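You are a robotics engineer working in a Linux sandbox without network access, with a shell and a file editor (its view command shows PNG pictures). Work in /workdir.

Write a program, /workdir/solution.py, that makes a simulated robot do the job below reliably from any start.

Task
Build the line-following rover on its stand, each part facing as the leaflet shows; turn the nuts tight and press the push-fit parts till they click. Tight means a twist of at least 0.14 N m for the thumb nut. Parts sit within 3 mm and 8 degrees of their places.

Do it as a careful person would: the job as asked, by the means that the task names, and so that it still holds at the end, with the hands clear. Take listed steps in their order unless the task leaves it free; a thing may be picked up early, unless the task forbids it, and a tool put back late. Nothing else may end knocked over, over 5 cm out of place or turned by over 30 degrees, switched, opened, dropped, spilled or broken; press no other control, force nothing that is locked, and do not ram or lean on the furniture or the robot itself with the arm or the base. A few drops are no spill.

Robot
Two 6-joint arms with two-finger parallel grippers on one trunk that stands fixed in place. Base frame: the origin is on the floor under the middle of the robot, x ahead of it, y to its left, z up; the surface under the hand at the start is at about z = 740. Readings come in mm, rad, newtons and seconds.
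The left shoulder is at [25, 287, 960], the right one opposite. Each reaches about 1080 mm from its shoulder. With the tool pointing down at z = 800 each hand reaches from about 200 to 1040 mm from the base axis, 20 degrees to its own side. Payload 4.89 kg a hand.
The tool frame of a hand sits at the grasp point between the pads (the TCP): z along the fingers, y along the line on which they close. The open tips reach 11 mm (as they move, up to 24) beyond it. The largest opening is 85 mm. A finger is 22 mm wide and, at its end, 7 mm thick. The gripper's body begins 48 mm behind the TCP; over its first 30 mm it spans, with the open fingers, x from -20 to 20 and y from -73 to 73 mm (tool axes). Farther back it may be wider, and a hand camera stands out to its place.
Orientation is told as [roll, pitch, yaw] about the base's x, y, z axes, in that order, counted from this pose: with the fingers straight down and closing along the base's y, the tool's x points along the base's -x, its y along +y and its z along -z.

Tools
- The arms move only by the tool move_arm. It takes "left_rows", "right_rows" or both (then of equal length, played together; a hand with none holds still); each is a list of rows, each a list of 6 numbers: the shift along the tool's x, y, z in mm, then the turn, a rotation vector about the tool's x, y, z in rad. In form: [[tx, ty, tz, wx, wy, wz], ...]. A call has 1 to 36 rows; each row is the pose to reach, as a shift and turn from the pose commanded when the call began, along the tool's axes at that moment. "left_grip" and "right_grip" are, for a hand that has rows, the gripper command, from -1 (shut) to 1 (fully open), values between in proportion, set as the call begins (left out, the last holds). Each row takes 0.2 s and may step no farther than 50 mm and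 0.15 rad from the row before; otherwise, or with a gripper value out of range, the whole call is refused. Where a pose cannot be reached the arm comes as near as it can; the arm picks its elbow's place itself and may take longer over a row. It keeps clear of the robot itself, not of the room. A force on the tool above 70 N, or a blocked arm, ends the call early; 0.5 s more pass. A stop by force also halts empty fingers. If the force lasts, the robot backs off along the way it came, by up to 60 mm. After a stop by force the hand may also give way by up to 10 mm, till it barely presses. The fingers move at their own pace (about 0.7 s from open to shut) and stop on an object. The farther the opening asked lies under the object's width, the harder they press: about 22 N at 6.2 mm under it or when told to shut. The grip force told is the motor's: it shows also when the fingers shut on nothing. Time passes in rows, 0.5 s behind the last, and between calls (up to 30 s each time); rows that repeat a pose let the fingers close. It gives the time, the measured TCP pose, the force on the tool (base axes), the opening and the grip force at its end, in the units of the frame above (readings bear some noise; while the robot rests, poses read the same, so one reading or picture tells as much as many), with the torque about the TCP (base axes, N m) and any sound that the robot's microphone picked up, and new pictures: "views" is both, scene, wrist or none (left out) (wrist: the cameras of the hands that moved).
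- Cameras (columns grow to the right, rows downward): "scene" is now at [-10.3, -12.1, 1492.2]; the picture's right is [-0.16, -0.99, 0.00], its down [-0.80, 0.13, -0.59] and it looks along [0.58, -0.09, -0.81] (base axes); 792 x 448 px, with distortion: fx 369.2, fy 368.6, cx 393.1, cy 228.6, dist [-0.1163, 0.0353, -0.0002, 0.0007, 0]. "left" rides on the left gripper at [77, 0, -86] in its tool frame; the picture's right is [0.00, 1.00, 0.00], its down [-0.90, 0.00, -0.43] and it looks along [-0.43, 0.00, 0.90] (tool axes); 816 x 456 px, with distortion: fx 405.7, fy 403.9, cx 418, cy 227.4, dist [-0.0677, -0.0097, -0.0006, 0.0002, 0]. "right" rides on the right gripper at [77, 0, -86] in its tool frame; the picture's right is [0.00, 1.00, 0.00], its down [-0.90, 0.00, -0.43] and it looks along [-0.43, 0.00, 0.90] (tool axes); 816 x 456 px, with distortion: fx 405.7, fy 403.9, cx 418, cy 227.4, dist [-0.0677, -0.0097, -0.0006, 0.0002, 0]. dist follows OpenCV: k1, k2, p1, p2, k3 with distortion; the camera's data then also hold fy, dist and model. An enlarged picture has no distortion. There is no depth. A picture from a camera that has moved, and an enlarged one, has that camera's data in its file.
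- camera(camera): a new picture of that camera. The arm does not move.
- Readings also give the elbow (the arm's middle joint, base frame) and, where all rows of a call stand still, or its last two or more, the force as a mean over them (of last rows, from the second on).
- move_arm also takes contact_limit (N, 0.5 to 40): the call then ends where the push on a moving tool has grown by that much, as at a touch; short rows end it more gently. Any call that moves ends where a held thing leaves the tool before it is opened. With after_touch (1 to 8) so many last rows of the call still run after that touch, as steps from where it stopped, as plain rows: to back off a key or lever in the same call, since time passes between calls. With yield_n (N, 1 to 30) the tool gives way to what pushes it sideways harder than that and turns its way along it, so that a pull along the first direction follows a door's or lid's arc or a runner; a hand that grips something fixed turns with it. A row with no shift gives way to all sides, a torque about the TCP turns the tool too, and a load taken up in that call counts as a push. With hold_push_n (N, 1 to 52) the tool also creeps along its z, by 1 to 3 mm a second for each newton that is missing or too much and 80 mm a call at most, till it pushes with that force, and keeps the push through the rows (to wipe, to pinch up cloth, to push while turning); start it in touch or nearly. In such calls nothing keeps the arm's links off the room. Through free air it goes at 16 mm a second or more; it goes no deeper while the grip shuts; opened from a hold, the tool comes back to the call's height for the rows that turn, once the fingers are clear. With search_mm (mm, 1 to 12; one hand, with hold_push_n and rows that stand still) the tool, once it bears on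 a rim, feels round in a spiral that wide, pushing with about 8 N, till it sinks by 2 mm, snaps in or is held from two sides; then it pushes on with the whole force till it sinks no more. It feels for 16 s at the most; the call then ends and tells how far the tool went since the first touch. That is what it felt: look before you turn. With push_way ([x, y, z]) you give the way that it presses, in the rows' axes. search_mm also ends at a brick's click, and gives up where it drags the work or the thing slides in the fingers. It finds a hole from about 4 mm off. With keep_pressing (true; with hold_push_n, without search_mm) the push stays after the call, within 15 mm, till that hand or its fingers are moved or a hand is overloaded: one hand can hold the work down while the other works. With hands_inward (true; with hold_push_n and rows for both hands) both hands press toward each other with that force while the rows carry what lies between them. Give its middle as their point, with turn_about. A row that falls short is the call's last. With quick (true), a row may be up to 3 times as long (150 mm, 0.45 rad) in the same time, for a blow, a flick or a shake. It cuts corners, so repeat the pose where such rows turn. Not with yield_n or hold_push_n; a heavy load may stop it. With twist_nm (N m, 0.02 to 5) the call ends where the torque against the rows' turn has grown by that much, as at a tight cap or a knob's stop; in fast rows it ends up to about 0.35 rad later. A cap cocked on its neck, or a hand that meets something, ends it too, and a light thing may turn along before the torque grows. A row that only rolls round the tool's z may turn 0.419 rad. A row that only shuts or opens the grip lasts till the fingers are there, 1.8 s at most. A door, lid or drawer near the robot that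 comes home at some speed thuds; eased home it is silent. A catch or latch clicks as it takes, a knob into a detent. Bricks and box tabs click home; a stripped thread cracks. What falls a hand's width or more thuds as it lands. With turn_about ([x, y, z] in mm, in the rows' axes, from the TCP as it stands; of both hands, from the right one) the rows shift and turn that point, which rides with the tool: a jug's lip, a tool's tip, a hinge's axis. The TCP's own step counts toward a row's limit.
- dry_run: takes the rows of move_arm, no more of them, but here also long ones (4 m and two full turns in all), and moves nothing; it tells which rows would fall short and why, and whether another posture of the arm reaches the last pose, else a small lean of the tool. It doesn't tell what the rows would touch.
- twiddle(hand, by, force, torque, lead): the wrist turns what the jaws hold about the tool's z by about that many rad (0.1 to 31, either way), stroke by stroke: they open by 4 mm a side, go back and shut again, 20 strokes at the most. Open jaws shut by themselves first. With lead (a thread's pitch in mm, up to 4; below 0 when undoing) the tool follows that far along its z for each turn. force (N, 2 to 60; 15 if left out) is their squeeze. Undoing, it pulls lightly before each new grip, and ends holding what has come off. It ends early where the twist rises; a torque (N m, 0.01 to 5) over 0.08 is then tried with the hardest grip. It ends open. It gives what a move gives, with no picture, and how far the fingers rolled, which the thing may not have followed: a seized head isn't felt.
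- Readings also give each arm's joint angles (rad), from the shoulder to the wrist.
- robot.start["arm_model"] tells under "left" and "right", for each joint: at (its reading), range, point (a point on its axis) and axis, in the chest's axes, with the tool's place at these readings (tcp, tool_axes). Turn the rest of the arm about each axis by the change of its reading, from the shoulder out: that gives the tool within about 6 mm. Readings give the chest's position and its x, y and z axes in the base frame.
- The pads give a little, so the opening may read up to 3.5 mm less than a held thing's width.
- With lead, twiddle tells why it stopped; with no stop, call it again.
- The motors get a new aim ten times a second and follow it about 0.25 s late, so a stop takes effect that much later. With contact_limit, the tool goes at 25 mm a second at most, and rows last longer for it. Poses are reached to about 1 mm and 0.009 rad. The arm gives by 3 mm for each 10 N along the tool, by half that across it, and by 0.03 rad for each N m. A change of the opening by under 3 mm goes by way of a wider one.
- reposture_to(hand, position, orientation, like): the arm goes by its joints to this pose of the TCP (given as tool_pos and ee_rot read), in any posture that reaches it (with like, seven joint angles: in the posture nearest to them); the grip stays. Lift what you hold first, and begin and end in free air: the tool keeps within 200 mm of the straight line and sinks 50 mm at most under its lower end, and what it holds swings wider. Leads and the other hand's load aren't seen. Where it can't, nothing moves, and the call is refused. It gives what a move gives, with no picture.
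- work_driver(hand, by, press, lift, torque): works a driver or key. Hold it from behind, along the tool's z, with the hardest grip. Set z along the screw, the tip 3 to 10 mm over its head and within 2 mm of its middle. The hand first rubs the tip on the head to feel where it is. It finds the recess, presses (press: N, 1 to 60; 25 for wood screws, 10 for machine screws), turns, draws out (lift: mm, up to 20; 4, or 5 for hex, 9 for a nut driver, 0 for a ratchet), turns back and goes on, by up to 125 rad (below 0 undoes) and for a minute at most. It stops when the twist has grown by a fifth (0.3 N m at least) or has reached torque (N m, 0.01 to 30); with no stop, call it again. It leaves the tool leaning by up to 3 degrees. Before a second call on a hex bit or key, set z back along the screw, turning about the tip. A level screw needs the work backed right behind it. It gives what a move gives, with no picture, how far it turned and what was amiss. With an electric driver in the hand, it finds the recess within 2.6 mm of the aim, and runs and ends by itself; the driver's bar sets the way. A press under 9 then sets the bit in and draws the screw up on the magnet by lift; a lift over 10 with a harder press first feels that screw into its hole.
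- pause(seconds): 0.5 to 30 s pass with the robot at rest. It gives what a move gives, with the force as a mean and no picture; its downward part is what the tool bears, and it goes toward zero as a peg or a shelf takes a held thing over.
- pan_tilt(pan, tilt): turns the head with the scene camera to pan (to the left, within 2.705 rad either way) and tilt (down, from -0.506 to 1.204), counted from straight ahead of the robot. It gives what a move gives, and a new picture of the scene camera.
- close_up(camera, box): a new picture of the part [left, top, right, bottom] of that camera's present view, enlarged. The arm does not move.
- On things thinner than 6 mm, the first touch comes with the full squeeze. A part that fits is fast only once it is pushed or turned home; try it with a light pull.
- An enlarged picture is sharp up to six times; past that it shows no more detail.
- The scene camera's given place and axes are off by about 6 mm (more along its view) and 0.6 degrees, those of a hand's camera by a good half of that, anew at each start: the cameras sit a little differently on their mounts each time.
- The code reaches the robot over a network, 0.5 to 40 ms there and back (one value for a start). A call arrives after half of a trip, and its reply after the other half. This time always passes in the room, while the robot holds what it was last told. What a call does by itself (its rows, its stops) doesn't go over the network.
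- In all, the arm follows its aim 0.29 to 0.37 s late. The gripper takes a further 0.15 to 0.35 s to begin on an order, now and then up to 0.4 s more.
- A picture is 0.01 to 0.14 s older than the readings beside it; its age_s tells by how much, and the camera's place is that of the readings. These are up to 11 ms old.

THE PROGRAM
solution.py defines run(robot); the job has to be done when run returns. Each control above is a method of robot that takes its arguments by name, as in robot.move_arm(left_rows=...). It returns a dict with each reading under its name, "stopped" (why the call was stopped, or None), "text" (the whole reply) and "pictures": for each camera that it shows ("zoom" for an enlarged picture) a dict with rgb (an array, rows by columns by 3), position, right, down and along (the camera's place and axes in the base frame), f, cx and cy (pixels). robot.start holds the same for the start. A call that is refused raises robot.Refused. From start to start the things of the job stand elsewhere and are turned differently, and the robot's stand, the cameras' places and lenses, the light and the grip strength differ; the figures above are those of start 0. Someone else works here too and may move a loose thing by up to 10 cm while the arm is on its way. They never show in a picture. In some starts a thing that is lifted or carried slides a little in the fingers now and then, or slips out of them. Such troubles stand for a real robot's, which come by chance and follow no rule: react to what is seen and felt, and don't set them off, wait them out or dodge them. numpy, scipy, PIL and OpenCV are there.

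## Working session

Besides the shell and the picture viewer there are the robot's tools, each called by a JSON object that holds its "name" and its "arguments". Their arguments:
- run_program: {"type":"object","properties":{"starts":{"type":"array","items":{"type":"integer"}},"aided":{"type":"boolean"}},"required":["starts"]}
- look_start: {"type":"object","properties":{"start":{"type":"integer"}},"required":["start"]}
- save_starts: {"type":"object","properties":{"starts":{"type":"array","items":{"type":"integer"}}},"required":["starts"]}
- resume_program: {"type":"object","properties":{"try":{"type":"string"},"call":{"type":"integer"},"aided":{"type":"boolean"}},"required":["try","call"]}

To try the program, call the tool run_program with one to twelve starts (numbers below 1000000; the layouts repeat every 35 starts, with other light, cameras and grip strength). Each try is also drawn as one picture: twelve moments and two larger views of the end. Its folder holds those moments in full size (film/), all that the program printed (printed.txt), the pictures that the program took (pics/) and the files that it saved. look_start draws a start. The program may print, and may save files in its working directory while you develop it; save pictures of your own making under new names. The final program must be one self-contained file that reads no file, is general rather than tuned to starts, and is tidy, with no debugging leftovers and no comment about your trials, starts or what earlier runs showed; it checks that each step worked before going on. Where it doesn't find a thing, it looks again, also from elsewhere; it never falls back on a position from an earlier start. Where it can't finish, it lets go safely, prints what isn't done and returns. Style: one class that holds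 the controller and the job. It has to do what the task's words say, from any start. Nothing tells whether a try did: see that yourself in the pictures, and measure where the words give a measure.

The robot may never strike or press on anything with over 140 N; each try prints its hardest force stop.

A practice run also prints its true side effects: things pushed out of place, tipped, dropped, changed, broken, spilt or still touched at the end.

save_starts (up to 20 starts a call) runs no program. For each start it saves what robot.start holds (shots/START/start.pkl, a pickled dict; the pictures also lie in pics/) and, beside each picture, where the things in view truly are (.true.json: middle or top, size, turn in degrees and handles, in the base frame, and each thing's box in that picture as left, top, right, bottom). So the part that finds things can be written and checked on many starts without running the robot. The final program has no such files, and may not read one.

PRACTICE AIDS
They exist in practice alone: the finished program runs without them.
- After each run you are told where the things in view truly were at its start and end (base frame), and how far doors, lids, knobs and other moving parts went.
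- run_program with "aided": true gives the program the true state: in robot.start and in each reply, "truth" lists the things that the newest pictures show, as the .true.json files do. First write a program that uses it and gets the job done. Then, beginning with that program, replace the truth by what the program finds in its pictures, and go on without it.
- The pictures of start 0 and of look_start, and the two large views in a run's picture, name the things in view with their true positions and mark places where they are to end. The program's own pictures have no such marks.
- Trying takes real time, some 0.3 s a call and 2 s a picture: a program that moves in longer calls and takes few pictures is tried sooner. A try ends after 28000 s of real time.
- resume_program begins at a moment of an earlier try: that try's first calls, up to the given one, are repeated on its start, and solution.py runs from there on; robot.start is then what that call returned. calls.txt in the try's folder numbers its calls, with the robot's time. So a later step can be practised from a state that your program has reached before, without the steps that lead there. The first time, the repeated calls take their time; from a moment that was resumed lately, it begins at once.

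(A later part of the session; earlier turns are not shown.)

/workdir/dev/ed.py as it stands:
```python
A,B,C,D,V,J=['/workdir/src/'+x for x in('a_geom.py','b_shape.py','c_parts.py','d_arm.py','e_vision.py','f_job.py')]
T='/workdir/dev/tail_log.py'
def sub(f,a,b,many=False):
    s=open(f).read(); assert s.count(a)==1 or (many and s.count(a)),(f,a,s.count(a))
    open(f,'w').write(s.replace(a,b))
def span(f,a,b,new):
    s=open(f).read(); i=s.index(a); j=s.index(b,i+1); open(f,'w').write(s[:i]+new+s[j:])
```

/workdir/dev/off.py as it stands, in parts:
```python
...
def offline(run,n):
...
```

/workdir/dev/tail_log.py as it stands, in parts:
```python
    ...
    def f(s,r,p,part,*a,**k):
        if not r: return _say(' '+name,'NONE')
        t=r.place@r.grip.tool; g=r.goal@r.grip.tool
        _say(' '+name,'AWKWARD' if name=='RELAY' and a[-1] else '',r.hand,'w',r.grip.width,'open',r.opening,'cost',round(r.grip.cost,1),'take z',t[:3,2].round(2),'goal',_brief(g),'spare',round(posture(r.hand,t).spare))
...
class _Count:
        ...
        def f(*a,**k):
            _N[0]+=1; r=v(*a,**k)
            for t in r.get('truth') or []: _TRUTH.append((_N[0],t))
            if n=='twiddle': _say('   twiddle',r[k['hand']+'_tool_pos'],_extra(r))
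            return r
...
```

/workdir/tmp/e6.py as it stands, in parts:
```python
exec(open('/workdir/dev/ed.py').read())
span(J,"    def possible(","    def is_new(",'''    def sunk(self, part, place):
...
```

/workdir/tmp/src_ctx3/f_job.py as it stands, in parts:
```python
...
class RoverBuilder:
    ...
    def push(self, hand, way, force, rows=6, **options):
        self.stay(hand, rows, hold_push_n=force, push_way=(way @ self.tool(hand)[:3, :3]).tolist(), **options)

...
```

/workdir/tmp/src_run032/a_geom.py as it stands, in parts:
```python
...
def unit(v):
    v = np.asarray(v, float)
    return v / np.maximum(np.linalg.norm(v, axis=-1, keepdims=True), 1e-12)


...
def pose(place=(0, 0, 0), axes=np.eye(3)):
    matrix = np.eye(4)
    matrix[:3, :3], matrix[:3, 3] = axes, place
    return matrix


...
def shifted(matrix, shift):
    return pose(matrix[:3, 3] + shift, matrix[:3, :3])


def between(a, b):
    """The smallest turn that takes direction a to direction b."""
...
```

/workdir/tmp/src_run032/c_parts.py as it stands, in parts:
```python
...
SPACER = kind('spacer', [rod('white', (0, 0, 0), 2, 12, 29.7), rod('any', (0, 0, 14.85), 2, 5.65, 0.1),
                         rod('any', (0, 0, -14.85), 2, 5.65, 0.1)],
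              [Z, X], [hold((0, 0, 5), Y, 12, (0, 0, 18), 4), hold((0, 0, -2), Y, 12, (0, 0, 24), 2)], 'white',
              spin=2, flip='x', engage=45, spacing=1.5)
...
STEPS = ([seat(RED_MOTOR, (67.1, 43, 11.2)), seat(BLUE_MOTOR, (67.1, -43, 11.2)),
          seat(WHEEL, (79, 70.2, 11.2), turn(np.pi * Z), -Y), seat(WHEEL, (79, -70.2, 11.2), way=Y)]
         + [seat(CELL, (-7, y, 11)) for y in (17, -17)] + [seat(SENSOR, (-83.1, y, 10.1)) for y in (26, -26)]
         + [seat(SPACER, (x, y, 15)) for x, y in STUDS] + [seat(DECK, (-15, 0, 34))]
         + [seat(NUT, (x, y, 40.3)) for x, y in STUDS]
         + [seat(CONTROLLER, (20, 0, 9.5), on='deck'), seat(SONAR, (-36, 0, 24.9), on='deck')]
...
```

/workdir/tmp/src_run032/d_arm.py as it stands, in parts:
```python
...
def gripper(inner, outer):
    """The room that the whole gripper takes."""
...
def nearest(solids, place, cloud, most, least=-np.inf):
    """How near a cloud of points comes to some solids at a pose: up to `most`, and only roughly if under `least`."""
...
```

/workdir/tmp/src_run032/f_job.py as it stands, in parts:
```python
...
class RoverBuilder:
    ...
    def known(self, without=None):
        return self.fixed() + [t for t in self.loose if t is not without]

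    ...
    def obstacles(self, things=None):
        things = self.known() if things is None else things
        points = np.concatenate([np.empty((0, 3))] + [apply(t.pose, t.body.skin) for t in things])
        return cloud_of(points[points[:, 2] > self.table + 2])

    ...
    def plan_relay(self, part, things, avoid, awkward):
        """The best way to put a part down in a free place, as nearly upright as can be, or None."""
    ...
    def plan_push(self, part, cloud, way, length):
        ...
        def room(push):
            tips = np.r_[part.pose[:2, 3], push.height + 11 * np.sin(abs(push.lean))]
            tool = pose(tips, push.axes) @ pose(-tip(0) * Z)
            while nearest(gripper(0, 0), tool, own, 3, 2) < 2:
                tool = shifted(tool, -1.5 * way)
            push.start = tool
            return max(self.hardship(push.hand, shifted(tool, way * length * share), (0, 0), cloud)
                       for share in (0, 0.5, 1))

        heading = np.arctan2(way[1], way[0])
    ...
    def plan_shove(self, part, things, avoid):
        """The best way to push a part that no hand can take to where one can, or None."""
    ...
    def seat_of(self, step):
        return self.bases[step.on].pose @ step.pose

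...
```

```bash
cd /workdir; cat src/f_job.py | sed -n 800,1080p; cat src/d_arm.py
```

```text
        load, base = self.load, self.bases[step.on]
        view = self.look(hand, apply(self.tool(hand), load.pose[:3, 3]), max(45, 0.8 * size_of(load.body)),
                         [t for t in self.bases.values() if t is not base])
        belief = stiffness((0.6, 0.15, 0.6), (0.01, 0.03, 0.01), view.tool[:3, :3])
        fit = fitted(load.body, view.tool @ load.pose, [view], (2, 1.2, 0.7), belief)
        belief = stiffness((8, 0.15, 8), (0.01, 0.3, 0.01), view.tool[:3, :3])
        slid = fitted(load.body, view.tool @ load.pose, [view], (9, 5, 2.5, 1.2, 0.7), belief)
        if slid.total > fit.total + 0.1 * fit.amount:
            fit = slid
        load.pose = inverse(view.tool) @ nearest_alike(load.kind, fit.pose, view.tool @ load.pose)
        self.track(base, [view], thing(load.kind, fit.pose))
        return base.pose @ place @ inverse(load.pose)

    def short(self, hand, step):
        """How far the held part is felt to be from home."""
        return (self.seat_of(step) - self.tool(hand) @ self.load.pose)[:3, 3] @ self.way(step)

    def insert(self, hand, step, place):
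        """Feels the held part past the rim of its seat, given on its base. False if it won't go in.

        A wheel that misses its shaft is hardly felt, for the rover slides in its stand; so that takes another look.
        """
        part, goal = step.kind, self.aim(hand, step, place)
        way, owed = self.way(step), self.owed
        depth, enough, most = (7, 4, 2.7) if part is WHEEL else (3.5, 2, 5.5)
        for peck in range(10):
            aside = turn(way * 2.4 * peck) @ np.cross(way, X) * 0.45 * np.sqrt(peck)
            if self.short(hand, step) < part.engage + 1:
                self.nudge(hand, way * (self.short(hand, step) - part.engage - 2))
            self.home_in(hand, shifted(goal, aside - way * (part.engage + 2)), 0.35)
            self.advance(hand, way, self.short(hand, step) - part.engage + depth, most)
            if self.dropped(hand) or self.owed > owed:
                break
            if part is WHEEL:
                goal = self.aim(hand, step, place)
            if self.owed < owed or self.short(hand, step) < part.engage - enough:
                return True
        return False

    def tighten(self, hand, step):
        """Turns the held nut, which sits on its stud, until the twist says that it is tight."""
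        nut = apply(self.tool(hand), self.load.pose[:3, 3])
        place = np.r_[nut[:2], self.seat_of(step)[2, 3] + 0.7 + tip(self.load.grip.width)]
        self.stay(hand, 1, self.load.grip.width + 8)
        for _ in range(6):
            axes = self.tool(hand)[:3, :3]
            self.home_in(hand, pose(place, between(axes[:, 2], -Z) @ axes), 0.5)
            self.state = self.robot.twiddle(hand=hand, by=25, lead=0.05, torque=TIGHT)
            self.listen()
            if 'torque asked for' in self.state['text']:
                self.owed -= 1
                break

    def seat(self, hand, step, place):
        """Takes the held part to its seat, given on its base, and puts it in. True if it is then fast there."""
        part, base = step.kind, self.bases[step.on]
        for attempt in range(3):
            hover = shifted(base.pose @ place @ inverse(self.load.pose), -self.way(step) * (part.engage + 8))
            if self.dropped(hand) or self.owed > due(part):
                break
            arrived = self.move(hand, hover, stride=8) if attempt else self.travel(hand, hover)
            if not arrived or self.dropped(hand):
                break
            if self.insert(hand, step, place):
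                return self.finish(hand, step)
        if self.holding(hand):
            self.mishaps.append((hand, hover))
            self.move(hand, shifted(self.tool(hand), -10 * self.way(step)), stride=5)
            self.put_aside(hand)
        else:
            self.lose(hand)
        return False

    def finish(self, hand, step):
        """Takes the held part, which is past its seat's rim, home and lets it go. True if it is then fast there.

        A wheel is let go just short of home and prodded, for in a firm grip it would lever its motor out.
        """
        part, way = step.kind, self.way(step)
        if part.push and self.owed > 0:
            self.advance(hand, way, self.short(hand, step) + (-3 if part is WHEEL else 6), part.push)
        elif not part.push:
            self.advance(hand, way, self.short(hand, step) + 2, 5 if part is NUT else 8)
        if part is NUT and self.holding(hand):
            self.tighten(hand, step)
        felt_home = self.holding(hand) and not due(part) and self.short(hand, step) < 2.5
        part = self.let_go(hand, 10 if part is NUT else 4.5)
        self.stay(hand, 1, OPEN)
        view = self.look(hand, part.pose[:3, 3], 1.2 * size_of(part.body) + 20, self.bases.values())
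        return self.secure(part, step, [view], -0.05 if felt_home else FAINT)

    def prod(self, step, part):
        """Presses the part of a step home with the shut finger tips."""
        plan, way = self.plan_prod(step, self.known(part)), self.way(step)
        if plan:
            hand, before = plan[0], shifted(plan[1], -15 * way)
            self.use(hand)
            self.stay(hand, 1, 0)
            if self.travel(hand, before):
                self.advance(hand, way, 21, step.kind.push)
                self.move(hand, before, stride=10)
                self.back_off(hand)

    def refasten(self, steps, middle, part, due):
        """Presses the parts of some steps home, nearest to a point first, while over `due` clicks are lacking."""
        for step in sorted(steps, key=lambda s: (s.kind is WHEEL, np.linalg.norm(self.seat_of(s)[:3, 3] - middle))):
            if step.kind.push and self.owed > due:
                self.prod(step, part)

    def secure(self, part, step, views, least=FAINT):
        """Checks that a part is fast and sits true in its seat, pressing home what lacks its click. True if so."""
        base, middle = self.bases[step.on], self.seat_of(step)[:3, 3]
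        for pressed in range(3):
            self.track(base, views, part)
            sight = between(Z, middle - views[0].eye)
            belief = stiffness((2, 2, 0.15 if len(views) < 2 else 2), 0.05, sight)
            fit = fitted(part.body, self.seat_of(step), views, (3, 1.5, 0.8), belief)
            shift, angle = difference(part.kind, fit.pose, self.seat_of(step))
            there = fit.share > least
            if there and shift < 2.4 and angle < 0.11 and (self.owed <= 0 or (pressed > 1 and part.kind.push)):
                return self.accept(part, step, fit.pose)
            if pressed == 2 or not ((self.popped or part.kind.push) and (there or self.owed <= 0 or not pressed)):
                break
            self.refasten([step] + (self.done if self.popped else []), middle, part, 0)
            views = []
            for _ in range(2):
                self.look_anew(hand_for(middle), middle, 1.2 * size_of(part.body) + 20, views, without=part)
        return part.kind.push > 0 and self.owed <= 0 and self.accept(part, step, self.seat_of(step))

    def accept(self, part, step, place):
        """Counts a part to the rover."""
        self.forget(part)
        if step.kind is DECK:
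            self.bases['deck'] = thing(DECK, levelled(place))
        else:
            base = self.bases[step.on]
            base.body = shape(base.body.solids + moved(part.body.solids, step.pose), base.body.spacing)
        return True

    def relay(self, part, avoid):
        """Moves a loose part to a free place. False if no hand can take it."""
        things = self.known(part)
        plan = self.plan_relay(part, things, avoid, False) or self.plan_relay(part, things, avoid, True)
        if plan and self.grasp(part, plan):
            self.lift(plan.hand)
            self.put_down(plan.hand, shifted(plan.goal, -3 * Z))
        return plan is not None

    def shove(self, part, avoid):
        """Pushes a loose part to where there is more room. False if no hand can."""
        plan = self.plan_shove(part, self.known(part), avoid)
        if plan is None:
            return False
        hand, start = plan.push.hand, plan.push.start
        self.use(hand)
        if self.travel(hand, start @ pose(-40 * Z), 0):
            if self.move(hand, start, stride=5, contact_limit=4):
                self.move(hand, shifted(start, plan.way * (plan.length + 3)), stride=2, contact_limit=8)
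                part.pose = shifted(part.pose, (self.tool(hand) - start)[:3, 3] * (1, 1, 0))
                self.nudge(hand, -2 * plan.way)
            self.mishaps.append((hand, start))
            self.back_off(hand)
        return True

    # ------------------------------------------------------------ building

    def seat_of(self, step):
        return self.bases[step.on].pose @ step.pose

    def way(self, step):
        return self.bases[step.on].pose[:3, :3] @ step.way

    def entered(self, part, step):
        """Whether a part is in its seat at least part of the way."""
        offset, way = (self.seat_of(step) - part.pose)[:3, 3], self.way(step)
        return (np.linalg.norm(np.cross(offset, way)) < 4 and offset @ way < max(step.kind.engage - 1, 4)
                and difference(part.kind, part.pose, self.seat_of(step))[1] < 0.3)

    def make_way(self, part, step, plan):
        """Moves what keeps a part from going straight to its seat: a thing in the way, or the part itself.

        The plan, if any, takes no heed of loose things. False if nothing needs to be moved.
        """
        at_seat = []
        at_part = sorted((t for t in self.loose if t is not part and gap(t.pose, part.pose)[0] < size_of(t.body) + 90),
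                         key=lambda t: gap(t.pose, part.pose)[0])
        if plan:
            hand, grip, way = plan.hand, plan.grip, self.way(step)
            at_part = self.in_the_way(part, hand, plan.place @ grip.tool, 0 * Z, (grip.width, plan.opening))
            at_seat = self.in_the_way(part, hand, plan.goal @ grip.tool, way * (step.kind.engage + 6),
                                      (grip.width, grip.width + 4.5), thing(part.kind, inverse(grip.tool)))
            if part.kind is WHEEL and (prod := self.plan_prod(step, self.fixed())):
                at_seat += self.in_the_way(part, *prod, 20 * way, (0, 10))
            if not at_seat + at_part:
                return False
        avoid = [self.seat_of(step)[:3, 3], part.pose[:3, 3]]
        for shift, others in ((self.relay, at_seat or [part] + at_part), (self.shove, at_seat or [part])):
            for other in others:
                if (other is not part and not self.confirm(other)) or shift(other, avoid):
                    return True
        self.mishaps = []
        for doubtful in [t for t in at_seat + [part] + at_part if t.share < CERTAIN]:
            self.dismiss(doubtful)
        return True

    def work_on(self, part, step):
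        """Brings a part that has just been located nearer to being fitted. True once it is."""
        entered = self.entered(part, step)
        if entered and self.secure(part, step, part.views):
            return True
        plan = self.plan_seating(part, step, self.known(part)) or self.plan_seating(part, step, self.fixed())
        if self.make_way(part, step, plan) or not self.grasp(part, plan):
            return False
        if entered and not part.kind.push:
            self.advance(plan.hand, self.way(step), 4, 5)
            if self.short(plan.hand, step) < step.kind.engage - 2:
                return self.finish(plan.hand, step)
        self.owed = due(step.kind)
        if entered:
            self.draw(plan.hand, -self.way(step))
        else:
            self.lift(plan.hand)
        return self.seat(plan.hand, step, inverse(self.bases[step.on].pose) @ plan.goal)

    def do(self, step):
        """Does one step of the leaflet, starting afresh whenever something goes amiss."""
        middle, untouched = self.seat_of(step)[:3, 3], list(self.loose)
        self.owed, self.popped = due(step.kind), False
        self.mishaps, self.phantoms = [], []
        if step.kind in SHINY and self.done[-1].kind is not step.kind:
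            self.fill_album()
        for _ in range(ATTEMPTS):
            self.refasten(self.done, middle, None, due(step.kind))
            while self.astray:
                part = self.astray.pop()
                if self.missing(part.kind):
                    self.hunt(part.kind, part.pose[:3, 3])
            if all(t.kind is not step.kind for t in self.loose):
                self.phantoms = []
                for doubtful in [t for t in self.loose if t.share < LIKELY]:
                    self.confirm(doubtful)
                self.hunt(step.kind, middle)
            part = min((t for t in self.loose if t.kind is step.kind), default=None,
                       key=lambda t: (any(t is u for u in untouched), np.linalg.norm(t.pose[:3, 3] - middle)))
            if part is None:
                break
            if self.confirm(part) and self.work_on(part, step):
                return True
        return False

    def withdraw(self):
        """Sets down what a hand may still hold and takes both hands clear."""
        for hand in SIDE:
            if self.holding(hand):
                self.put_aside(hand)
        self.load = None
        for hand in SIDE:
            self.park(hand)

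    def build(self):
        try:
            self.survey()
            while self.to_do and self.do(self.to_do[0]):
                self.done.append(self.to_do.pop(0))
        except (RuntimeError, self.robot.Refused) as error:
            print('Stopped:', error)
        try:
            self.withdraw()
        except (RuntimeError, self.robot.Refused) as error:
            print('The hands are not clear:', error)
        print('Not done: ' + ', '.join(step.kind.name for step in self.to_do) if self.to_do else 'The rover is built.')


def run(robot):
    RoverBuilder(robot).build()


# ---------------------------------------------------------------- the arms

SIDE = {'left': 1, 'right': -1}
OPEN = 85.0
HAND_CAMERA = pose((77, 0, -86), np.array([[0, 1, 0], [-0.9026, 0, -0.4305], [-0.4305, 0, 0.9026]]).T)
SHOULDER = np.array([60, -420, 960])  # where the right arm's first two axes meet
WRIST_RANGE = 2.95
JOINT_RADIUS = 90.0


def tip(width):
    """How far the finger tips reach past the grasp point at an opening."""
    return np.sqrt(57.13 ** 2 - (37.57 - (OPEN - width) / 2) ** 2) - 32.74


def fingers(inner, outer=None):
    """The room that the fingers take at an opening, or while they move between two."""
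    outer = inner if outer is None else outer
    end, start = tip(inner), tip(outer)

    def pair(half, near, far, top, bottom):
        near, far = inner / 2 + near, outer / 2 + far
        return [box('black', (0, side * (near + far) / 2, (start - top + end - bottom) / 2),
                    (2 * half, far - near, end - bottom - start + top)) for side in (1, -1)]

    return pair(11, 0, 7.5, 38, 0) + pair(7, 7, 14, 42, 6) + pair(19.5, 0, 33, 55, 39)


def gripper(inner, outer):
    """The room that the whole gripper takes."""
    knee = tip(inner) - 52
    return fingers(inner, outer) + [
        box('black', (0, 0, (knee - 95) / 2), (40, 135 + 16 * outer / OPEN, knee + 95)),
        rod('black', (0, 0, -135), 2, 81, 115), box('black', (67, 0, -95.5), (63, 45, 40)),
        box('black', (-44, 0, -99), (27, 39, 47)), rod('black', (0, 0, -245), 2, 130, 125)]


def posture(hand, tool):
    """How the arm stands for a tool pose: the last joint's angle, the reach to spare, and points along the wrist."""
    mirror = np.array([1, -SIDE[hand], 1])
    across, closing, along, place = tool[:3].T * mirror
    wrist = place - 242 * along - SHOULDER
    pan = np.arctan2(wrist[1], wrist[0]) - np.arcsin(134 / max(np.hypot(wrist[0], wrist[1]), 135))
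    ahead, aside = np.array([[np.cos(pan), np.sin(pan), 0], [-np.sin(pan), np.cos(pan), 0]])
    link = unit((along @ ahead) * Z - along[2] * ahead)
    forearm_end = wrist - 100 * link - 134 * aside
    reach = np.linalg.norm(forearm_end)
    spare = min(817 - reach, reach - 200, 400 * (0.85 - abs(along @ aside)), 400 * (0.9 - link[2]),
                wrist[0] - 190, 720 - wrist[1])
    joints = forearm_end + np.outer((0, 67, 134), aside)
    return Record(roll=np.arctan2(link @ closing, -link @ across), spare=spare, joints=(joints + SHOULDER) * mirror)


def reachable(hand, tool, spare=12):
    stance = posture(hand, tool)
    return stance.spare > spare and abs(stance.roll) < WRIST_RANGE and tool[1, 3] * SIDE[hand] > -280


def hand_for(point):
    return 'left' if point[1] > 0 else 'right'


def path(hand, start, end, stride=40.0):
    """Poses along the straight line between two, turning the way that the last joint allows."""
    swing = turn_vector(between(start[:3, 2], end[:3, 2]))
    first, last = posture(hand, start).roll, posture(hand, end).roll

    def at(share):
        tool = pose(start[:3, 3] + share * (end[:3, 3] - start[:3, 3]), turn(share * swing) @ start[:3, :3])
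        return tool @ pose(axes=turn(Z * (first + share * (last - first) - posture(hand, tool).roll)))

    count = int(max(gap(start, end)[0] / stride, abs(last - first) / 0.13, np.linalg.norm(swing) / 0.13)) + 1
    while True:
        poses = [at(share) for share in np.arange(1, count) / count] + [end]
        if count > 100 or all(gap(a, b)[1] < 0.135 for a, b in zip([start] + poses, poses)):
            return poses
        count += 1 + count // 5


def cloud_of(points):
    return cKDTree(points, leafsize=32, balanced_tree=False, compact_nodes=False)


def nearest(solids, place, cloud, most, least=-np.inf):
    """How near a cloud of points comes to some solids at a pose: up to `most`, and only roughly if under `least`."""
    for solid in solids:
        if most < least:
            break
        close = cloud.query_ball_point(apply(place, solid.centre), np.linalg.norm(solid.half) + max(most, 0))
        if close:
            most = min(most, distance([solid], (cloud.data[close] - place[:3, 3]) @ place[:3, :3]).min())
    return most


def clearance(hand, tool, opening, cloud, floor, load=None, most=25, least=-np.inf):
    """How near the arm, with its fingers between two openings and with its load, comes to a cloud or the floor."""
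    solids, joints = gripper(*opening), posture(hand, tool).joints
    bottom = tool[2, 3] + min(s.centre @ tool[2, :3] - s.half @ np.abs(tool[2, :3]) for s in solids)
    most = min(most, bottom - floor, joints[:, 2].min() - JOINT_RADIUS - floor)
    if load:
        place = tool @ load.pose
        most = min(most, apply(place, load.body.corners)[:, 2].min() - floor)
        most = nearest(load.body.solids, place, cloud, most, least)
    most = nearest(solids, tool, cloud, most, least)
    return min(most, cloud.query(joints, distance_upper_bound=JOINT_RADIUS + max(most, 0))[0].min() - JOINT_RADIUS)


def grips(part, awkward):
    """The ways to hold a part that keep the gripper off it, each with the tool's pose in the part's frame and a cost.

    The awkward ones have the part beside the middle of the pads, or pinch it from its ends.
    """
    ways, own, found = list(part.holds), cloud_of(part.body.skin), []
    if awkward and part.spin is not None:
        axis, size = np.eye(3)[part.spin], part.body.high - part.body.low
        ways.append(hold((part.body.high + part.body.low) / 2, axis, size @ axis, 0.55 * size * (1 - axis), 4))
    for (rank, way), sign, angle, less, aside in itertools.product(
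            enumerate(ways), (1, -1), np.arange(24) * np.pi / 12, (0, 1.5, 3, 5, 7, 9), (0, 4, -4, 8, -8)):
        if (aside != 0 or rank == len(part.holds)) != awkward:
            continue
        across, depth = sign * way.across, way.depth - less
        along = turn(across * angle) @ np.roll(way.across, 1)
        axes = np.c_[np.cross(across, along), across, along]
        touch = way.touch @ axes
        bite = np.minimum(depth - touch[:, 2], 11 - np.abs(touch[:, 0] - aside)).max()
        tool = pose(way.centre + axes @ (aside, 0, depth - tip(way.width)), axes)
        if bite >= (2 if awkward else 3) and nearest(gripper(way.width + 2, way.width + 8), tool, own, 1, 0.4) > 0.4:
            cost = 0.3 * rank + 0.15 * less + 0.5 * max(4 - bite, 0) + 0.1 * abs(aside)
            found.append(Record(tool=tool, width=way.width, cost=cost))
    return found


def lean_of(tool):
    """How far the fingers point away from straight down."""
    return np.arccos(np.clip(-tool[..., 2, 2], -1, 1))


def slope_of(tool):
    """How far the line of closing is from level."""
    return np.abs(tool[..., 2, 1])


def cheapest(options, extra, patience=8):
    """The least total and its option among (cost, option) pairs.

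    `extra` is slow, so it is asked only if need be, and only `patience` more times once an option works.
    """
    least, best = np.inf, None
    for cost, option in sorted(options, key=lambda pair: pair[0]):
        patience -= best is not None
        if cost >= least or patience < 0:
            break
        total = cost + extra(option)
        if total < least:
            least, best = total, option
    return least, best
```

```bash
cd /workdir; ls runs/033_start85 runs/033_start85/pics | head -20; ls runs/033_start85/pics | wc -l; cat dev/off.py | head -80; cat dev/build.py
```

```text
runs/033_start85:
calls.txt
film
film.png
log.pkl
pics
printed.txt
solution.py
states.json
trace.txt

runs/033_start85/pics:
000_left.json
000_left.png
000_right.json
000_right.png
000_scene.json
000_scene.png
004_scene.json
004_scene.png
458
"""offline builder from a run's saved state"""
import glob,json,pickle,time,os
exec(open('/workdir/dev/tools.py').read())
KINDS.update({'b1':BOARDS[1],'b-1':BOARDS[-1]})
np.set_printoptions(precision=2,suppress=True,linewidth=200)
def offline(run,n):
    run=sorted(glob.glob(f'/workdir/runs/{run}*'))[0]; S=json.load(open(run+'/states.json'))[str(n)]
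    s=RoverBuilder(Record(start={})); up=lambda p: thing(KINDS[p[0]],np.array(p[1]))
    s.table=S['table']; s.mounts={h:np.array(m) for h,m in S['mounts'].items()}; s.bases={k:up(p) for k,p in S['bases'].items()}
    s.furniture=[up(p) for p in S['furniture']]; s.loose=[up(p) for p in S['loose']]; s.to_do=list(STEPS[S['n']:])
    for k,base in s.bases.items():
        fit=[st for st in STEPS[:S['n']] if st.kind is not DECK and st.on==k]
        if (k,len(fit)) not in _BODY: _BODY[k,len(fit)]=shape(base.body.solids+[x for st in fit for x in moved(st.kind.body.solids,st.pose)],base.body.spacing)
        base.body=_BODY[k,len(fit)]
    s.done=list(STEPS[:S['n']])
    return s
_BODY={}
def log(run): return pickle.load(open(sorted(glob.glob(f'/workdir/runs/{run}*'))[0]+'/log.pkl','rb'))
"""build.py [log [RUN STEP [UNTIL]] | devfile ...]: writes solution.py from src plus optional dev tails"""
import glob,sys,json
src=''.join(open(f).read() for f in sorted(glob.glob('/workdir/src/[a-z]_*.py')))
a=sys.argv[1:]; more=[x for x in a if x.startswith('+')]; a=[x for x in a if x not in more]
if a[:1]==['log']:
    src+='\n\n'+open('/workdir/dev/tail_log.py').read()
    if len(a)==2: src+=f'\n_UNTIL={a[1]}\n'
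    if len(a)>2:
        run=glob.glob(f'/workdir/runs/{a[1]}*')[0]; S=json.load(open(run+'/states.json'))[a[2]]
        src+=f'\n_RESUME={S!r}\n'; print('resume',run.split('/')[-1],'call',S['call'])
        if len(a)>3: src+=f'_UNTIL={a[3]}\n'
else:
    for f in a: src+='\n\n'+open(f).read()
for f in more: src+='\n\n'+open('/workdir/dev/'+f[1:]+'.py').read()
compile(src,'solution.py','exec'); open('/workdir/solution.py','w').write(src); print(src.count('\n'),'lines')
```

```bash
cd /workdir; ls runs/033_start85/pics | grep png | awk -F_ '$1>=404 && $1<=502' | tr '\n' ' '; python - <<'E'
import glob,cv2,numpy as np
fs=[f for f in sorted(glob.glob('/workdir/runs/033_start85/pics/*.png')) if 404<=int(f.split('/')[-1].split('_')[0])<=440]
ims=[cv2.resize(cv2.imread(f),(532,298)) for f in fs[:9]]
while len(ims)%3: ims.append(ims[0]*0)
cv2.imwrite('/workdir/tmp/m.png',np.vstack([np.hstack(ims[i:i+3]) for i in range(0,len(ims),3)]))
E
cat src/c_parts.py | sed -n 30,146p
```

```text
404_zoom.png 406_zoom.png 408_zoom.png 410_zoom.png 412_zoom.png 414_zoom.png 416_zoom.png 419_zoom.png 421_zoom.png 423_zoom.png 427_zoom.png 429_zoom.png 431_zoom.png 433_zoom.png 435_zoom.png 437_zoom.png 439_zoom.png 442_zoom.png 444_zoom.png 446_zoom.png 448_zoom.png 452_zoom.png 455_zoom.png 463_zoom.png 466_zoom.png 468_zoom.png 470_zoom.png 472_zoom.png 474_zoom.png 477_zoom.png 480_zoom.png 482_zoom.png 485_zoom.png 493_zoom.png 496_zoom.png 498_zoom.png 500_zoom.png 502_zoom.png                   rests=[unit(up) for up in rests], holds=holds, colour=COLOUR[colour], spin=spin,
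                  flips=[pose()] + ([HALF_TURN[flip]] if flip else []), engage=engage, push=push, lean=lean)


def motor(colour, side):
    solids = [box(colour, (-6, 0, 0), (43.6, 21.6, 22.1), 1), box('metal', (21.8, 0, 0), (12, 21.4, 22.2), 1.3),
              box('white', (-6.1, 0, 11.1), (36.1, 13, 0.1)), rod('brass', (11.9, side * 13.5, 0), 1, 8.8, 5.4),
              rod('metal', (11.9, side * 19.8, 0), 1, 4.95, 18, 0.5)]
    holds = [hold((x, 0, 0), Y, 21.6, (22, 0, 19), 2) for x in (-7.5, -15)]
    holds += [hold((-7.5, 0, 0), Z, 22, (22, 18, 0), 2), hold((0, 0, 0), X, 55.6, (0, 18, 19), 2)]
    return kind(colour + ' motor', solids, [Z, -Z, X, -X, side * Y, (0.4, -side * 0.9, 0)], holds, colour,
                engage=5, push=22)


RED_MOTOR, BLUE_MOTOR = motor('red', 1), motor('blue', -1)
WHEEL = kind('wheel', [rod('black', (0, 0, 0), 1, 56.2, 18, 3.2), rod('yellow', (0, 9, 0), 1, 44.1, 0.1),
                       rod('yellow', (0, -9, 0), 1, 44.1, 0.1), rod('yellow', (0, 8, 0), 1, 14, 6),
                       rod('black', (0, 11, 0), 1, 5.6, 0.1)],
             [Z, Y, -Y], [hold((0, y, 0), X, 56, (0, 8, 0), 6) for y in (-3, 3)], 'yellow',
             spin=1, engage=12.6, push=4.5)
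CELL = kind('cell', [rod('purple', (6.25, 0, 0), 0, 17.95, 52.5, 1.4), rod('red', (-25.75, 0, 0), 0, 17.95, 11.5, 1.4),
                     rod('metal', (32.5, 0, 0), 0, 13.8, 0.1), rod('metal', (-31.8, 0, 0), 0, 6, 0.6)],
            [Z, X, -X], [hold((x, 0, 0), Y, 18, (30, 0, 0), 4.5) for x in (0, 12, -12)], 'purple',
            spin=0, engage=14, push=27)
SENSOR = kind('line sensor', [box('green', (0, 0, 0), (22, 16, 20.6), 2.1), rod('white', (0, 0, 10.7), 2, 5.85, 0.8)],
              ALL_WAYS, [hold((0, 0, 0), Y, 16, (18, 0, 17), 1), hold((0, 0, 0), X, 22, (0, 12, 17), 1),
                         hold((0, 0, 0.4), Z, 21, (4, 4, 0), 4)],
              'green', flip='z', engage=6, push=22)
SPACER = kind('spacer', [rod('white', (0, 0, 0), 2, 12, 29.7), rod('any', (0, 0, 14.85), 2, 5.65, 0.1),
                         rod('any', (0, 0, -14.85), 2, 5.65, 0.1)],
              [Z, X], [hold((0, 0, 5), Y, 12, (0, 0, 18), 4), hold((0, 0, -2), Y, 12, (0, 0, 24), 2)], 'white',
              spin=2, flip='x', engage=45, spacing=1.5)
DECK = kind('deck', [box('orange', (0, 0, -2), (99.8, 115.7, 4))]
            + frame('black', (20, 0, 2.95), (46.8, 56.7, 5.9), 2.5)
            + frame('black', (-36, 0, 5.9), (14.5, 24.7, 11.8), 2.4)
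            + [rod('any', (x, side * y, 0), 2, 5.8, 0.1) for x, y in ((-38, 44), (38, 49)) for side in (1, -1)],
            UP, [hold((20, 0, 3), Y, 57, (40, 0, 6), 2), hold((-36, 0, 6), Y, 25, (14, 0, 12), 4),
                 hold((20, 0, 3), X, 47, (0, 40, 6), 2), hold((-36, 0, 6), X, 15, (0, 24, 12), 4)], 'orange',
            engage=15, spacing=3.0)
NUT = kind('thumb nut', [rod('brass', (0, 0, 1.8), 2, 19.1, 9), rod('brass', (0, 0, -4.5), 2, 10.7, 3.6),
                         rod('any', (0, 0, 6.3), 2, 5.7, 0.1), rod('any', (0, 0, -6.3), 2, 5.7, 0.1)],
           [Z, -Z, X, (0.65, 0, 0.76)],
           [hold((0, 0, 1.8), Y, 21, (0, 0, 9), 0.5), hold((0, 0, 1.8), Y, 21, (0, 0, 9), 6, -9 * Z)],
           'brass', spin=2, engage=11, lean=0.05, spacing=1.5)
CONTROLLER = kind('controller', [box('teal', (0, 0, 0), (39.9, 49.7, 19.4), 2.2),
                                 box('white', (7, 0, 9.7), (13, 34, 0.1)), rod('green', (-11, 0, 10.2), 2, 7.7, 1)],
                  ALL_WAYS, [hold((0, 0, 0), Y, 50, (36, 0, 15), 1), hold((0, 0, 0), X, 40, (0, 46, 15), 1),
                             hold((0, 0, 0), Z, 19, (36, 46, 0), 1)], 'teal', engage=6, push=22)
SONAR = kind('sonar', [box('blue', (0, 0, 0), (12, 44, 25.2), 2), box('black', (0, 0, -18.7), (7.5, 17.8, 12.3), 0.6)]
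             + [rod('metal', (-9.75, y, -0.15), 0, 16, 7.5, 0.5) for y in (12, -12)]
             + [rod('black', (-13.5, y, -0.15), 0, 12.2, 0.1) for y in (12, -12)],
             ALL_WAYS, [hold((0, 0, 0), Y, 44, (10, 0, 22), 3), hold((-3.75, 0, 0), X, 19.5, (0, 22, 8), 4)],
             'blue', engage=12, push=22, lean=0.85)
MAST = kind('mast', [rod('metal', (0, 0, -33.5), 2, 8, 13, 0.6), rod('black', (0, 0, -3.7), 2, 13.6, 46.6, 0.8),
                     rod('amber', (0, 0, 27.2), 2, 21.8, 15.2, 0.7), rod('amber', (0, 0, 34.5), 2, 17.9, 11.5, 2.8)],
            [Z, (1, 0, -0.11)], [hold((0, 0, 27), Y, 22, (0, 0, 14), 6), hold((0, 0, 3), Y, 14, (0, 0, 24), 4)],
            'amber', spin=2, engage=12.5, push=22, lean=1.1)
SHINY = SPACER, NUT  # these take on the colours of what is near them

STUDS = [(-53, 44), (-53, -44), (23, 49), (23, -49)]
CHASSIS = kind('chassis', [box('metal', (0, 0, -1.5), (199.6, 115.4, 3)), rod('black', (80.1, 0, 6.3), 2, 15.6, 12.6),
                           rod('any', (80.1, 0, 12.6), 2, 8.6, 0.1), box('black', (-7, 0, 1), (72.5, 59.6, 2))]
               + [box('black', (x, 0, 7.85), (2.7, 59.6, 15.7)) for x in (-41.9, 27.9)]
               + [rod('metal', (x, y, 22.4), 2, 4.8, 44.8, 0.5) for x, y in STUDS]
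               + [solid for side, colour in ((1, 'red'), (-1, 'blue')) for solid in
                  frame('black', (67.1, side * 43, 2.45), (62.8, 28.7, 4.9), 2.7)
                  + frame('black', (-83.1, side * 26, 2.95), (28.8, 22.8, 5.9), 2.7)
                  + [box(colour, (67.1, side * 43, 0.1), (53.8, 19.8, 0.1))]
                  + [box('red', (-30.8, side * 17, 2.1), (12.3, 12.3, 0.1))]
                  + [box('black', (x, side * y, 5.6), (9.4, 2.65, 11.2)) for x in (-31, 17) for y in (6.1, 27.9)]],
               UP, colour='black', spacing=3.0)
STAND = kind('stand', [box('any', (0, 0, -30.5), (219, 150, 3)), box('any', (93, 0, -14.5), (23, 60, 29))]
             + [box('any', (x, side * y, -14.5), (23, 23, 29)) for x, y in ((-93, 38), (-17, 51)) for side in (1, -1)],
             UP, spacing=3.0)
TABLE_BELOW_CHASSIS = 32.0
# The room beside the work area that belongs to others: their spare parts, and their kits and leaflets.
KEEP_OUT = [kind('spares', [rod('white', (x, 500, -20), 2, size, 24) for x, size in ((-134, 64), (-48, 52), (42, 48))],
                 UP, spacing=3.0),
            kind('next places', [box('any', (300, 780, 98), (300, 300, 260)),
                                 box('any', (160, -720, -12), (260, 300, 40)),
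                                 box('any', (500, -850, 98), (200, 300, 260))], UP, spacing=12.0)]


def board(side, fixtures):
    cradle = [box('wood', (55, -side * 89 + y, 7.2), (50, 3.6, 14.4)) for y in (12, -12)]
    cradle += [box('wood', (x, -side * 89, 3.3), (3.6, 20.4, 6.6)) for x in (37, 73)]
    return kind('board', [box('wood', (0, 0, -4), (220, 260, 8))] + cradle + fixtures, UP, colour='wood', spacing=3.0)


BOARDS = {1: board(1, [rod('wood', (63, y, 5), 2, 4.5, 10) for y in (-26, 16, 58, 100)]
                   + [box('wood', (-52, y, 2), (40, 3, 4)) for y in (-25, -6, 30, 49)]),
          -1: board(-1, [rod('wood', (-7, -51, 6), 2, 19, 12), rod('any', (-7, -51, 12), 2, 9, 0.1),
                         box('wood', (-75, -51, 4), (15, 25, 8))])}
DECK_REST = kind('deck rest', [box('wood', (0, y, 0), (89.5, 9.6, 11.6)) for y in (30, -30)]
                 + [box('wood', (0, 0, -3.6), (11.6, 50.4, 4.4))], UP, colour='wood', flip='z', spacing=3.0)
LEAFLET = kind('leaflet', [box('white', (1.5, 0, 0), (3, 420, 297))], [(-0.5, 0, 0.866)], colour='white', spacing=4.0)
LEAFLET_FOOT = kind('leaflet foot', [box('white', (21, 0, 12), (168, 428, 24))], UP, spacing=4.0)


def seat(part, place, axes=np.eye(3), way=-Z, on='chassis'):
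    """Where a part belongs on the chassis or on the deck, and the way it goes in."""
    return Record(kind=part, pose=pose(place, axes), way=way, on=on)


STEPS = ([seat(RED_MOTOR, (67.1, 43, 11.2)), seat(BLUE_MOTOR, (67.1, -43, 11.2)),
          seat(WHEEL, (79, 70.2, 11.2), turn(np.pi * Z), -Y), seat(WHEEL, (79, -70.2, 11.2), way=Y)]
         + [seat(CELL, (-7, y, 11)) for y in (17, -17)] + [seat(SENSOR, (-83.1, y, 10.1)) for y in (26, -26)]
         + [seat(SPACER, (x, y, 15)) for x, y in STUDS] + [seat(DECK, (-15, 0, 34))]
         + [seat(NUT, (x, y, 40.3)) for x, y in STUDS]
         + [seat(CONTROLLER, (20, 0, 9.5), on='deck'), seat(SONAR, (-36, 0, 24.9), on='deck')]
         + [seat(MAST, (80.1, 0, 40))])


def due(part):
    """How many clicks or tight twists it takes to make a part fast."""
    return int(part.push > 0 or part is NUT)
```

View /workdir/tmp/m.png

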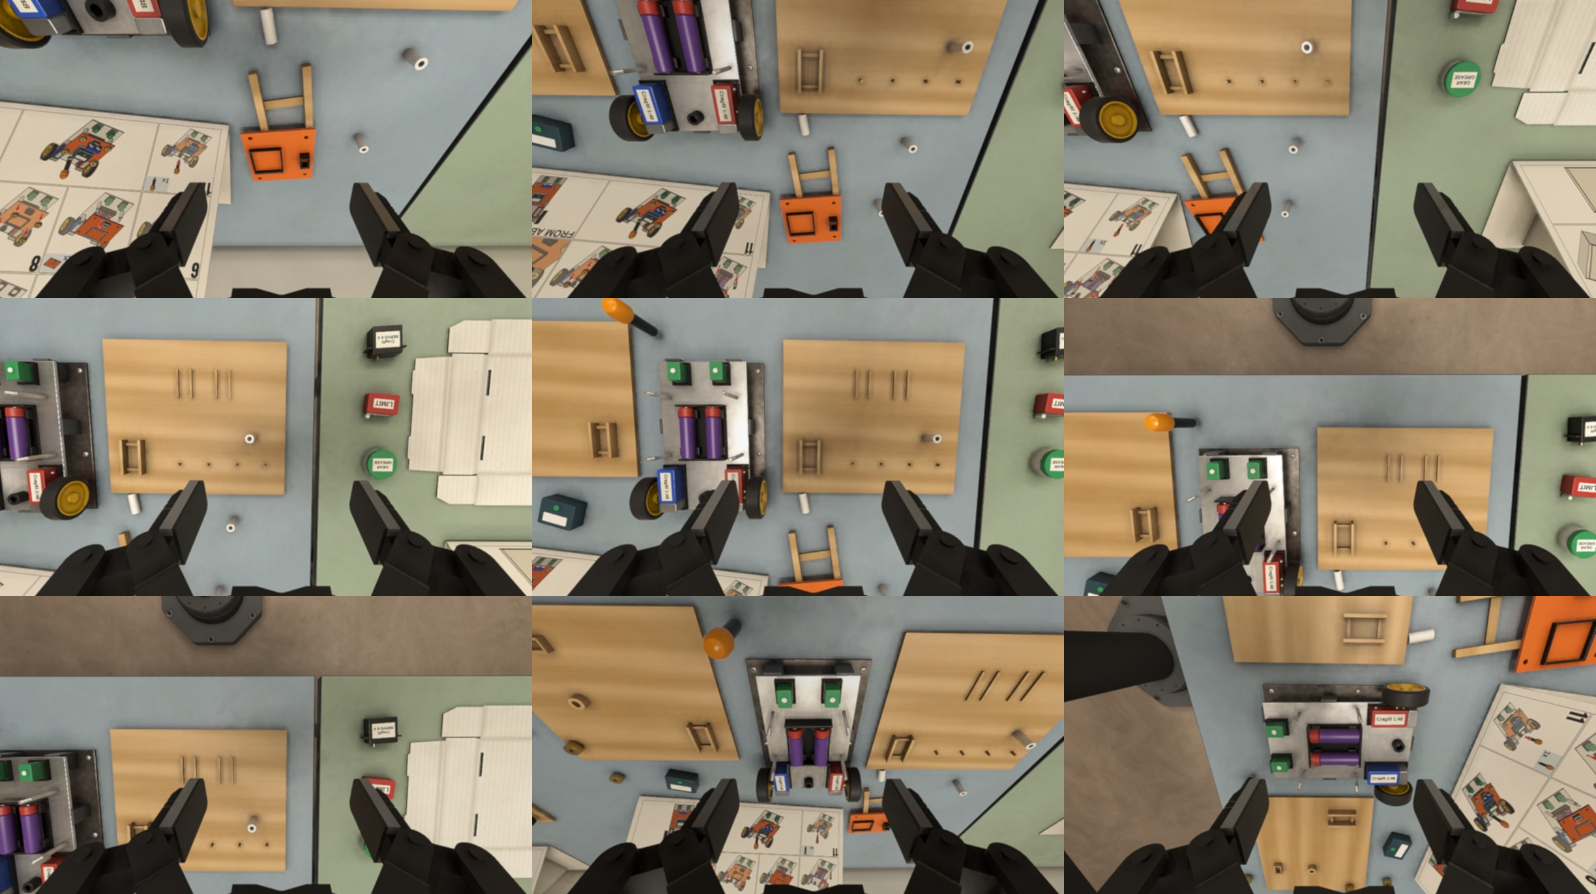

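```bash
cd /workdir; cat > tmp/s1.py <<'E'
exec(open('/workdir/dev/off.py').read())
s=offline('033_start85',8)
part=min((t for t in s.loose if t.kind is SPACER),key=lambda t:np.linalg.norm(t.pose[:3,3]-(834,74,745)))
part.pose=pose((834.3,74.3,745.1),between(Z,unit((0.99,0.17,0))))
print(s.table)
things=s.known(part); avoid=[s.seat_of(STEPS[8])[:3,3],part.pose[:3,3]]
for k in range(3):
    t=time.time(); p=s.plan_shove(part,things,avoid)
    if p is None: print('none'); break
    st=p.push.start; own=s.obstacles([part])
    print(round(time.time()-t),'s',p.way,p.length,p.push.hand,st[:3,3],st[:3,2],'lean',p.push.lean,'h',p.push.height)
    print('  depth along push',[round(nearest(gripper(0,0),shifted(st,p.way*f),own,5),1) for f in range(0,40,4)])
    s.mishaps.append((p.push.hand,st))
E
python tmp/s1.py
```

```text
739.8949351920544
11 s [1. 0. 0.] 15 left [810.3   83.71 774.58] [-0.   -0.39 -0.92] lean 0.4 h 748.0311009411937
  depth along push [np.float64(2.2), np.float64(1.5), np.float64(1.2), np.float64(1.0), np.float64(0.7), np.float64(0.5), np.float64(0.3), np.float64(-0.0), np.float64(-0.3), np.float64(-0.3)]
13 s [1. 0. 0.] 15 left [810.3   83.71 774.58] [-0.   -0.39 -0.92] lean -0.4 h 748.0311009411937
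  depth along push [np.float64(2.2), np.float64(1.5), np.float64(1.2), np.float64(1.0), np.float64(0.7), np.float64(0.5), np.float64(0.3), np.float64(-0.0), np.float64(-0.3), np.float64(-0.3)]
15 s [ 0.92 -0.38  0.  ] 15 left [824.04  88.74 774.58] [-0.15 -0.36 -0.92] lean -0.4 h 748.0311009411937
  depth along push [np.float64(2.2), np.float64(1.3), np.float64(0.4), np.float64(-0.5), np.float64(-1.0), np.float64(-1.8), np.float64(-2.2), np.float64(-1.8), np.float64(-2.2), np.float64(-0.4)]
```

```bash
cd /workdir; cat > tmp/s2.py <<'E'
exec(open('/workdir/dev/ed.py').read())
sub(J,"""            push.start = tool
            return max(""","""            push.start = tool
            if nearest(gripper(0, 0), shifted(tool, 8 * way), own, 0) > -2:
                return np.inf
            return max(""")
sub(D,"""    for (rank, way), sign, angle, less, aside in itertools.product(
            enumerate(ways), (1, -1), np.arange(24) * np.pi / 12, (0, 1.5, 3, 5, 7, 9), (0, 4, -4, 8, -8)):""",
"""    for (rank, way), sign, angle, less, aside in itertools.product(
            enumerate(ways), (1, -1), np.arange(24) * np.pi / 12, (0, 1.5, 3, 5, 7, 9), range(-12, 13, 4)):""")
E
python tmp/s2.py; cat >> tmp/s1.py <<'E'
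s.mishaps=[]
t=time.time(); p=s.plan_relay(part,things,avoid,True); print(time.time()-t)
if p: print(p.hand,p.grip.cost,p.opening,(p.place@p.grip.tool)[:3,2:].T)
E
python tmp/s1.py
```

```text
739.8949351920544
11 s [0. 1. 0.] 35 left [834.3   53.3  766.94] [ 0.  0. -1.] lean 0 h 742.7666715249075
  depth along push [np.float64(2.7), np.float64(-0.9), np.float64(-3.3), np.float64(-3.7), np.float64(-3.7), np.float64(-3.7), np.float64(-3.7), np.float64(-3.7), np.float64(-3.5), np.float64(-2.6)]
13 s [0. 1. 0.] 35 left [834.3   53.3  766.94] [ 0.  0. -1.] lean 0 h 742.7666715249075
  depth along push [np.float64(2.7), np.float64(-0.9), np.float64(-3.3), np.float64(-3.7), np.float64(-3.7), np.float64(-3.7), np.float64(-3.7), np.float64(-3.7), np.float64(-3.5), np.float64(-2.6)]
15 s [0.38 0.92 0.  ] 35 left [828.14  59.44 771.95] [-0.15 -0.36 -0.92] lean -0.4 h 745.3988862330506
  depth along push [np.float64(2.7), np.float64(0.1), np.float64(-2.3), np.float64(-3.4), np.float64(-3.4), np.float64(-3.4), np.float64(-3.5), np.float64(-1.9), np.float64(-0.8), np.float64(0.3)]
10.984236717224121
left 1.2000000000000008 25 [[  0.     0.    -1.  ]
 [851.05  77.18 765.48]]
```

```bash
cd /workdir; python tmp/q9.py; awk 'length>120' src/*.py; python dev/build.py log; df -h /workdir | tail -1
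```

```text
unused ['run', '__init__']
undefined set()
unread fields {None, 'pull'}
self attrs undefined set()
2244 lines
/dev/vda        252G  5.0G   77G   7% /
```

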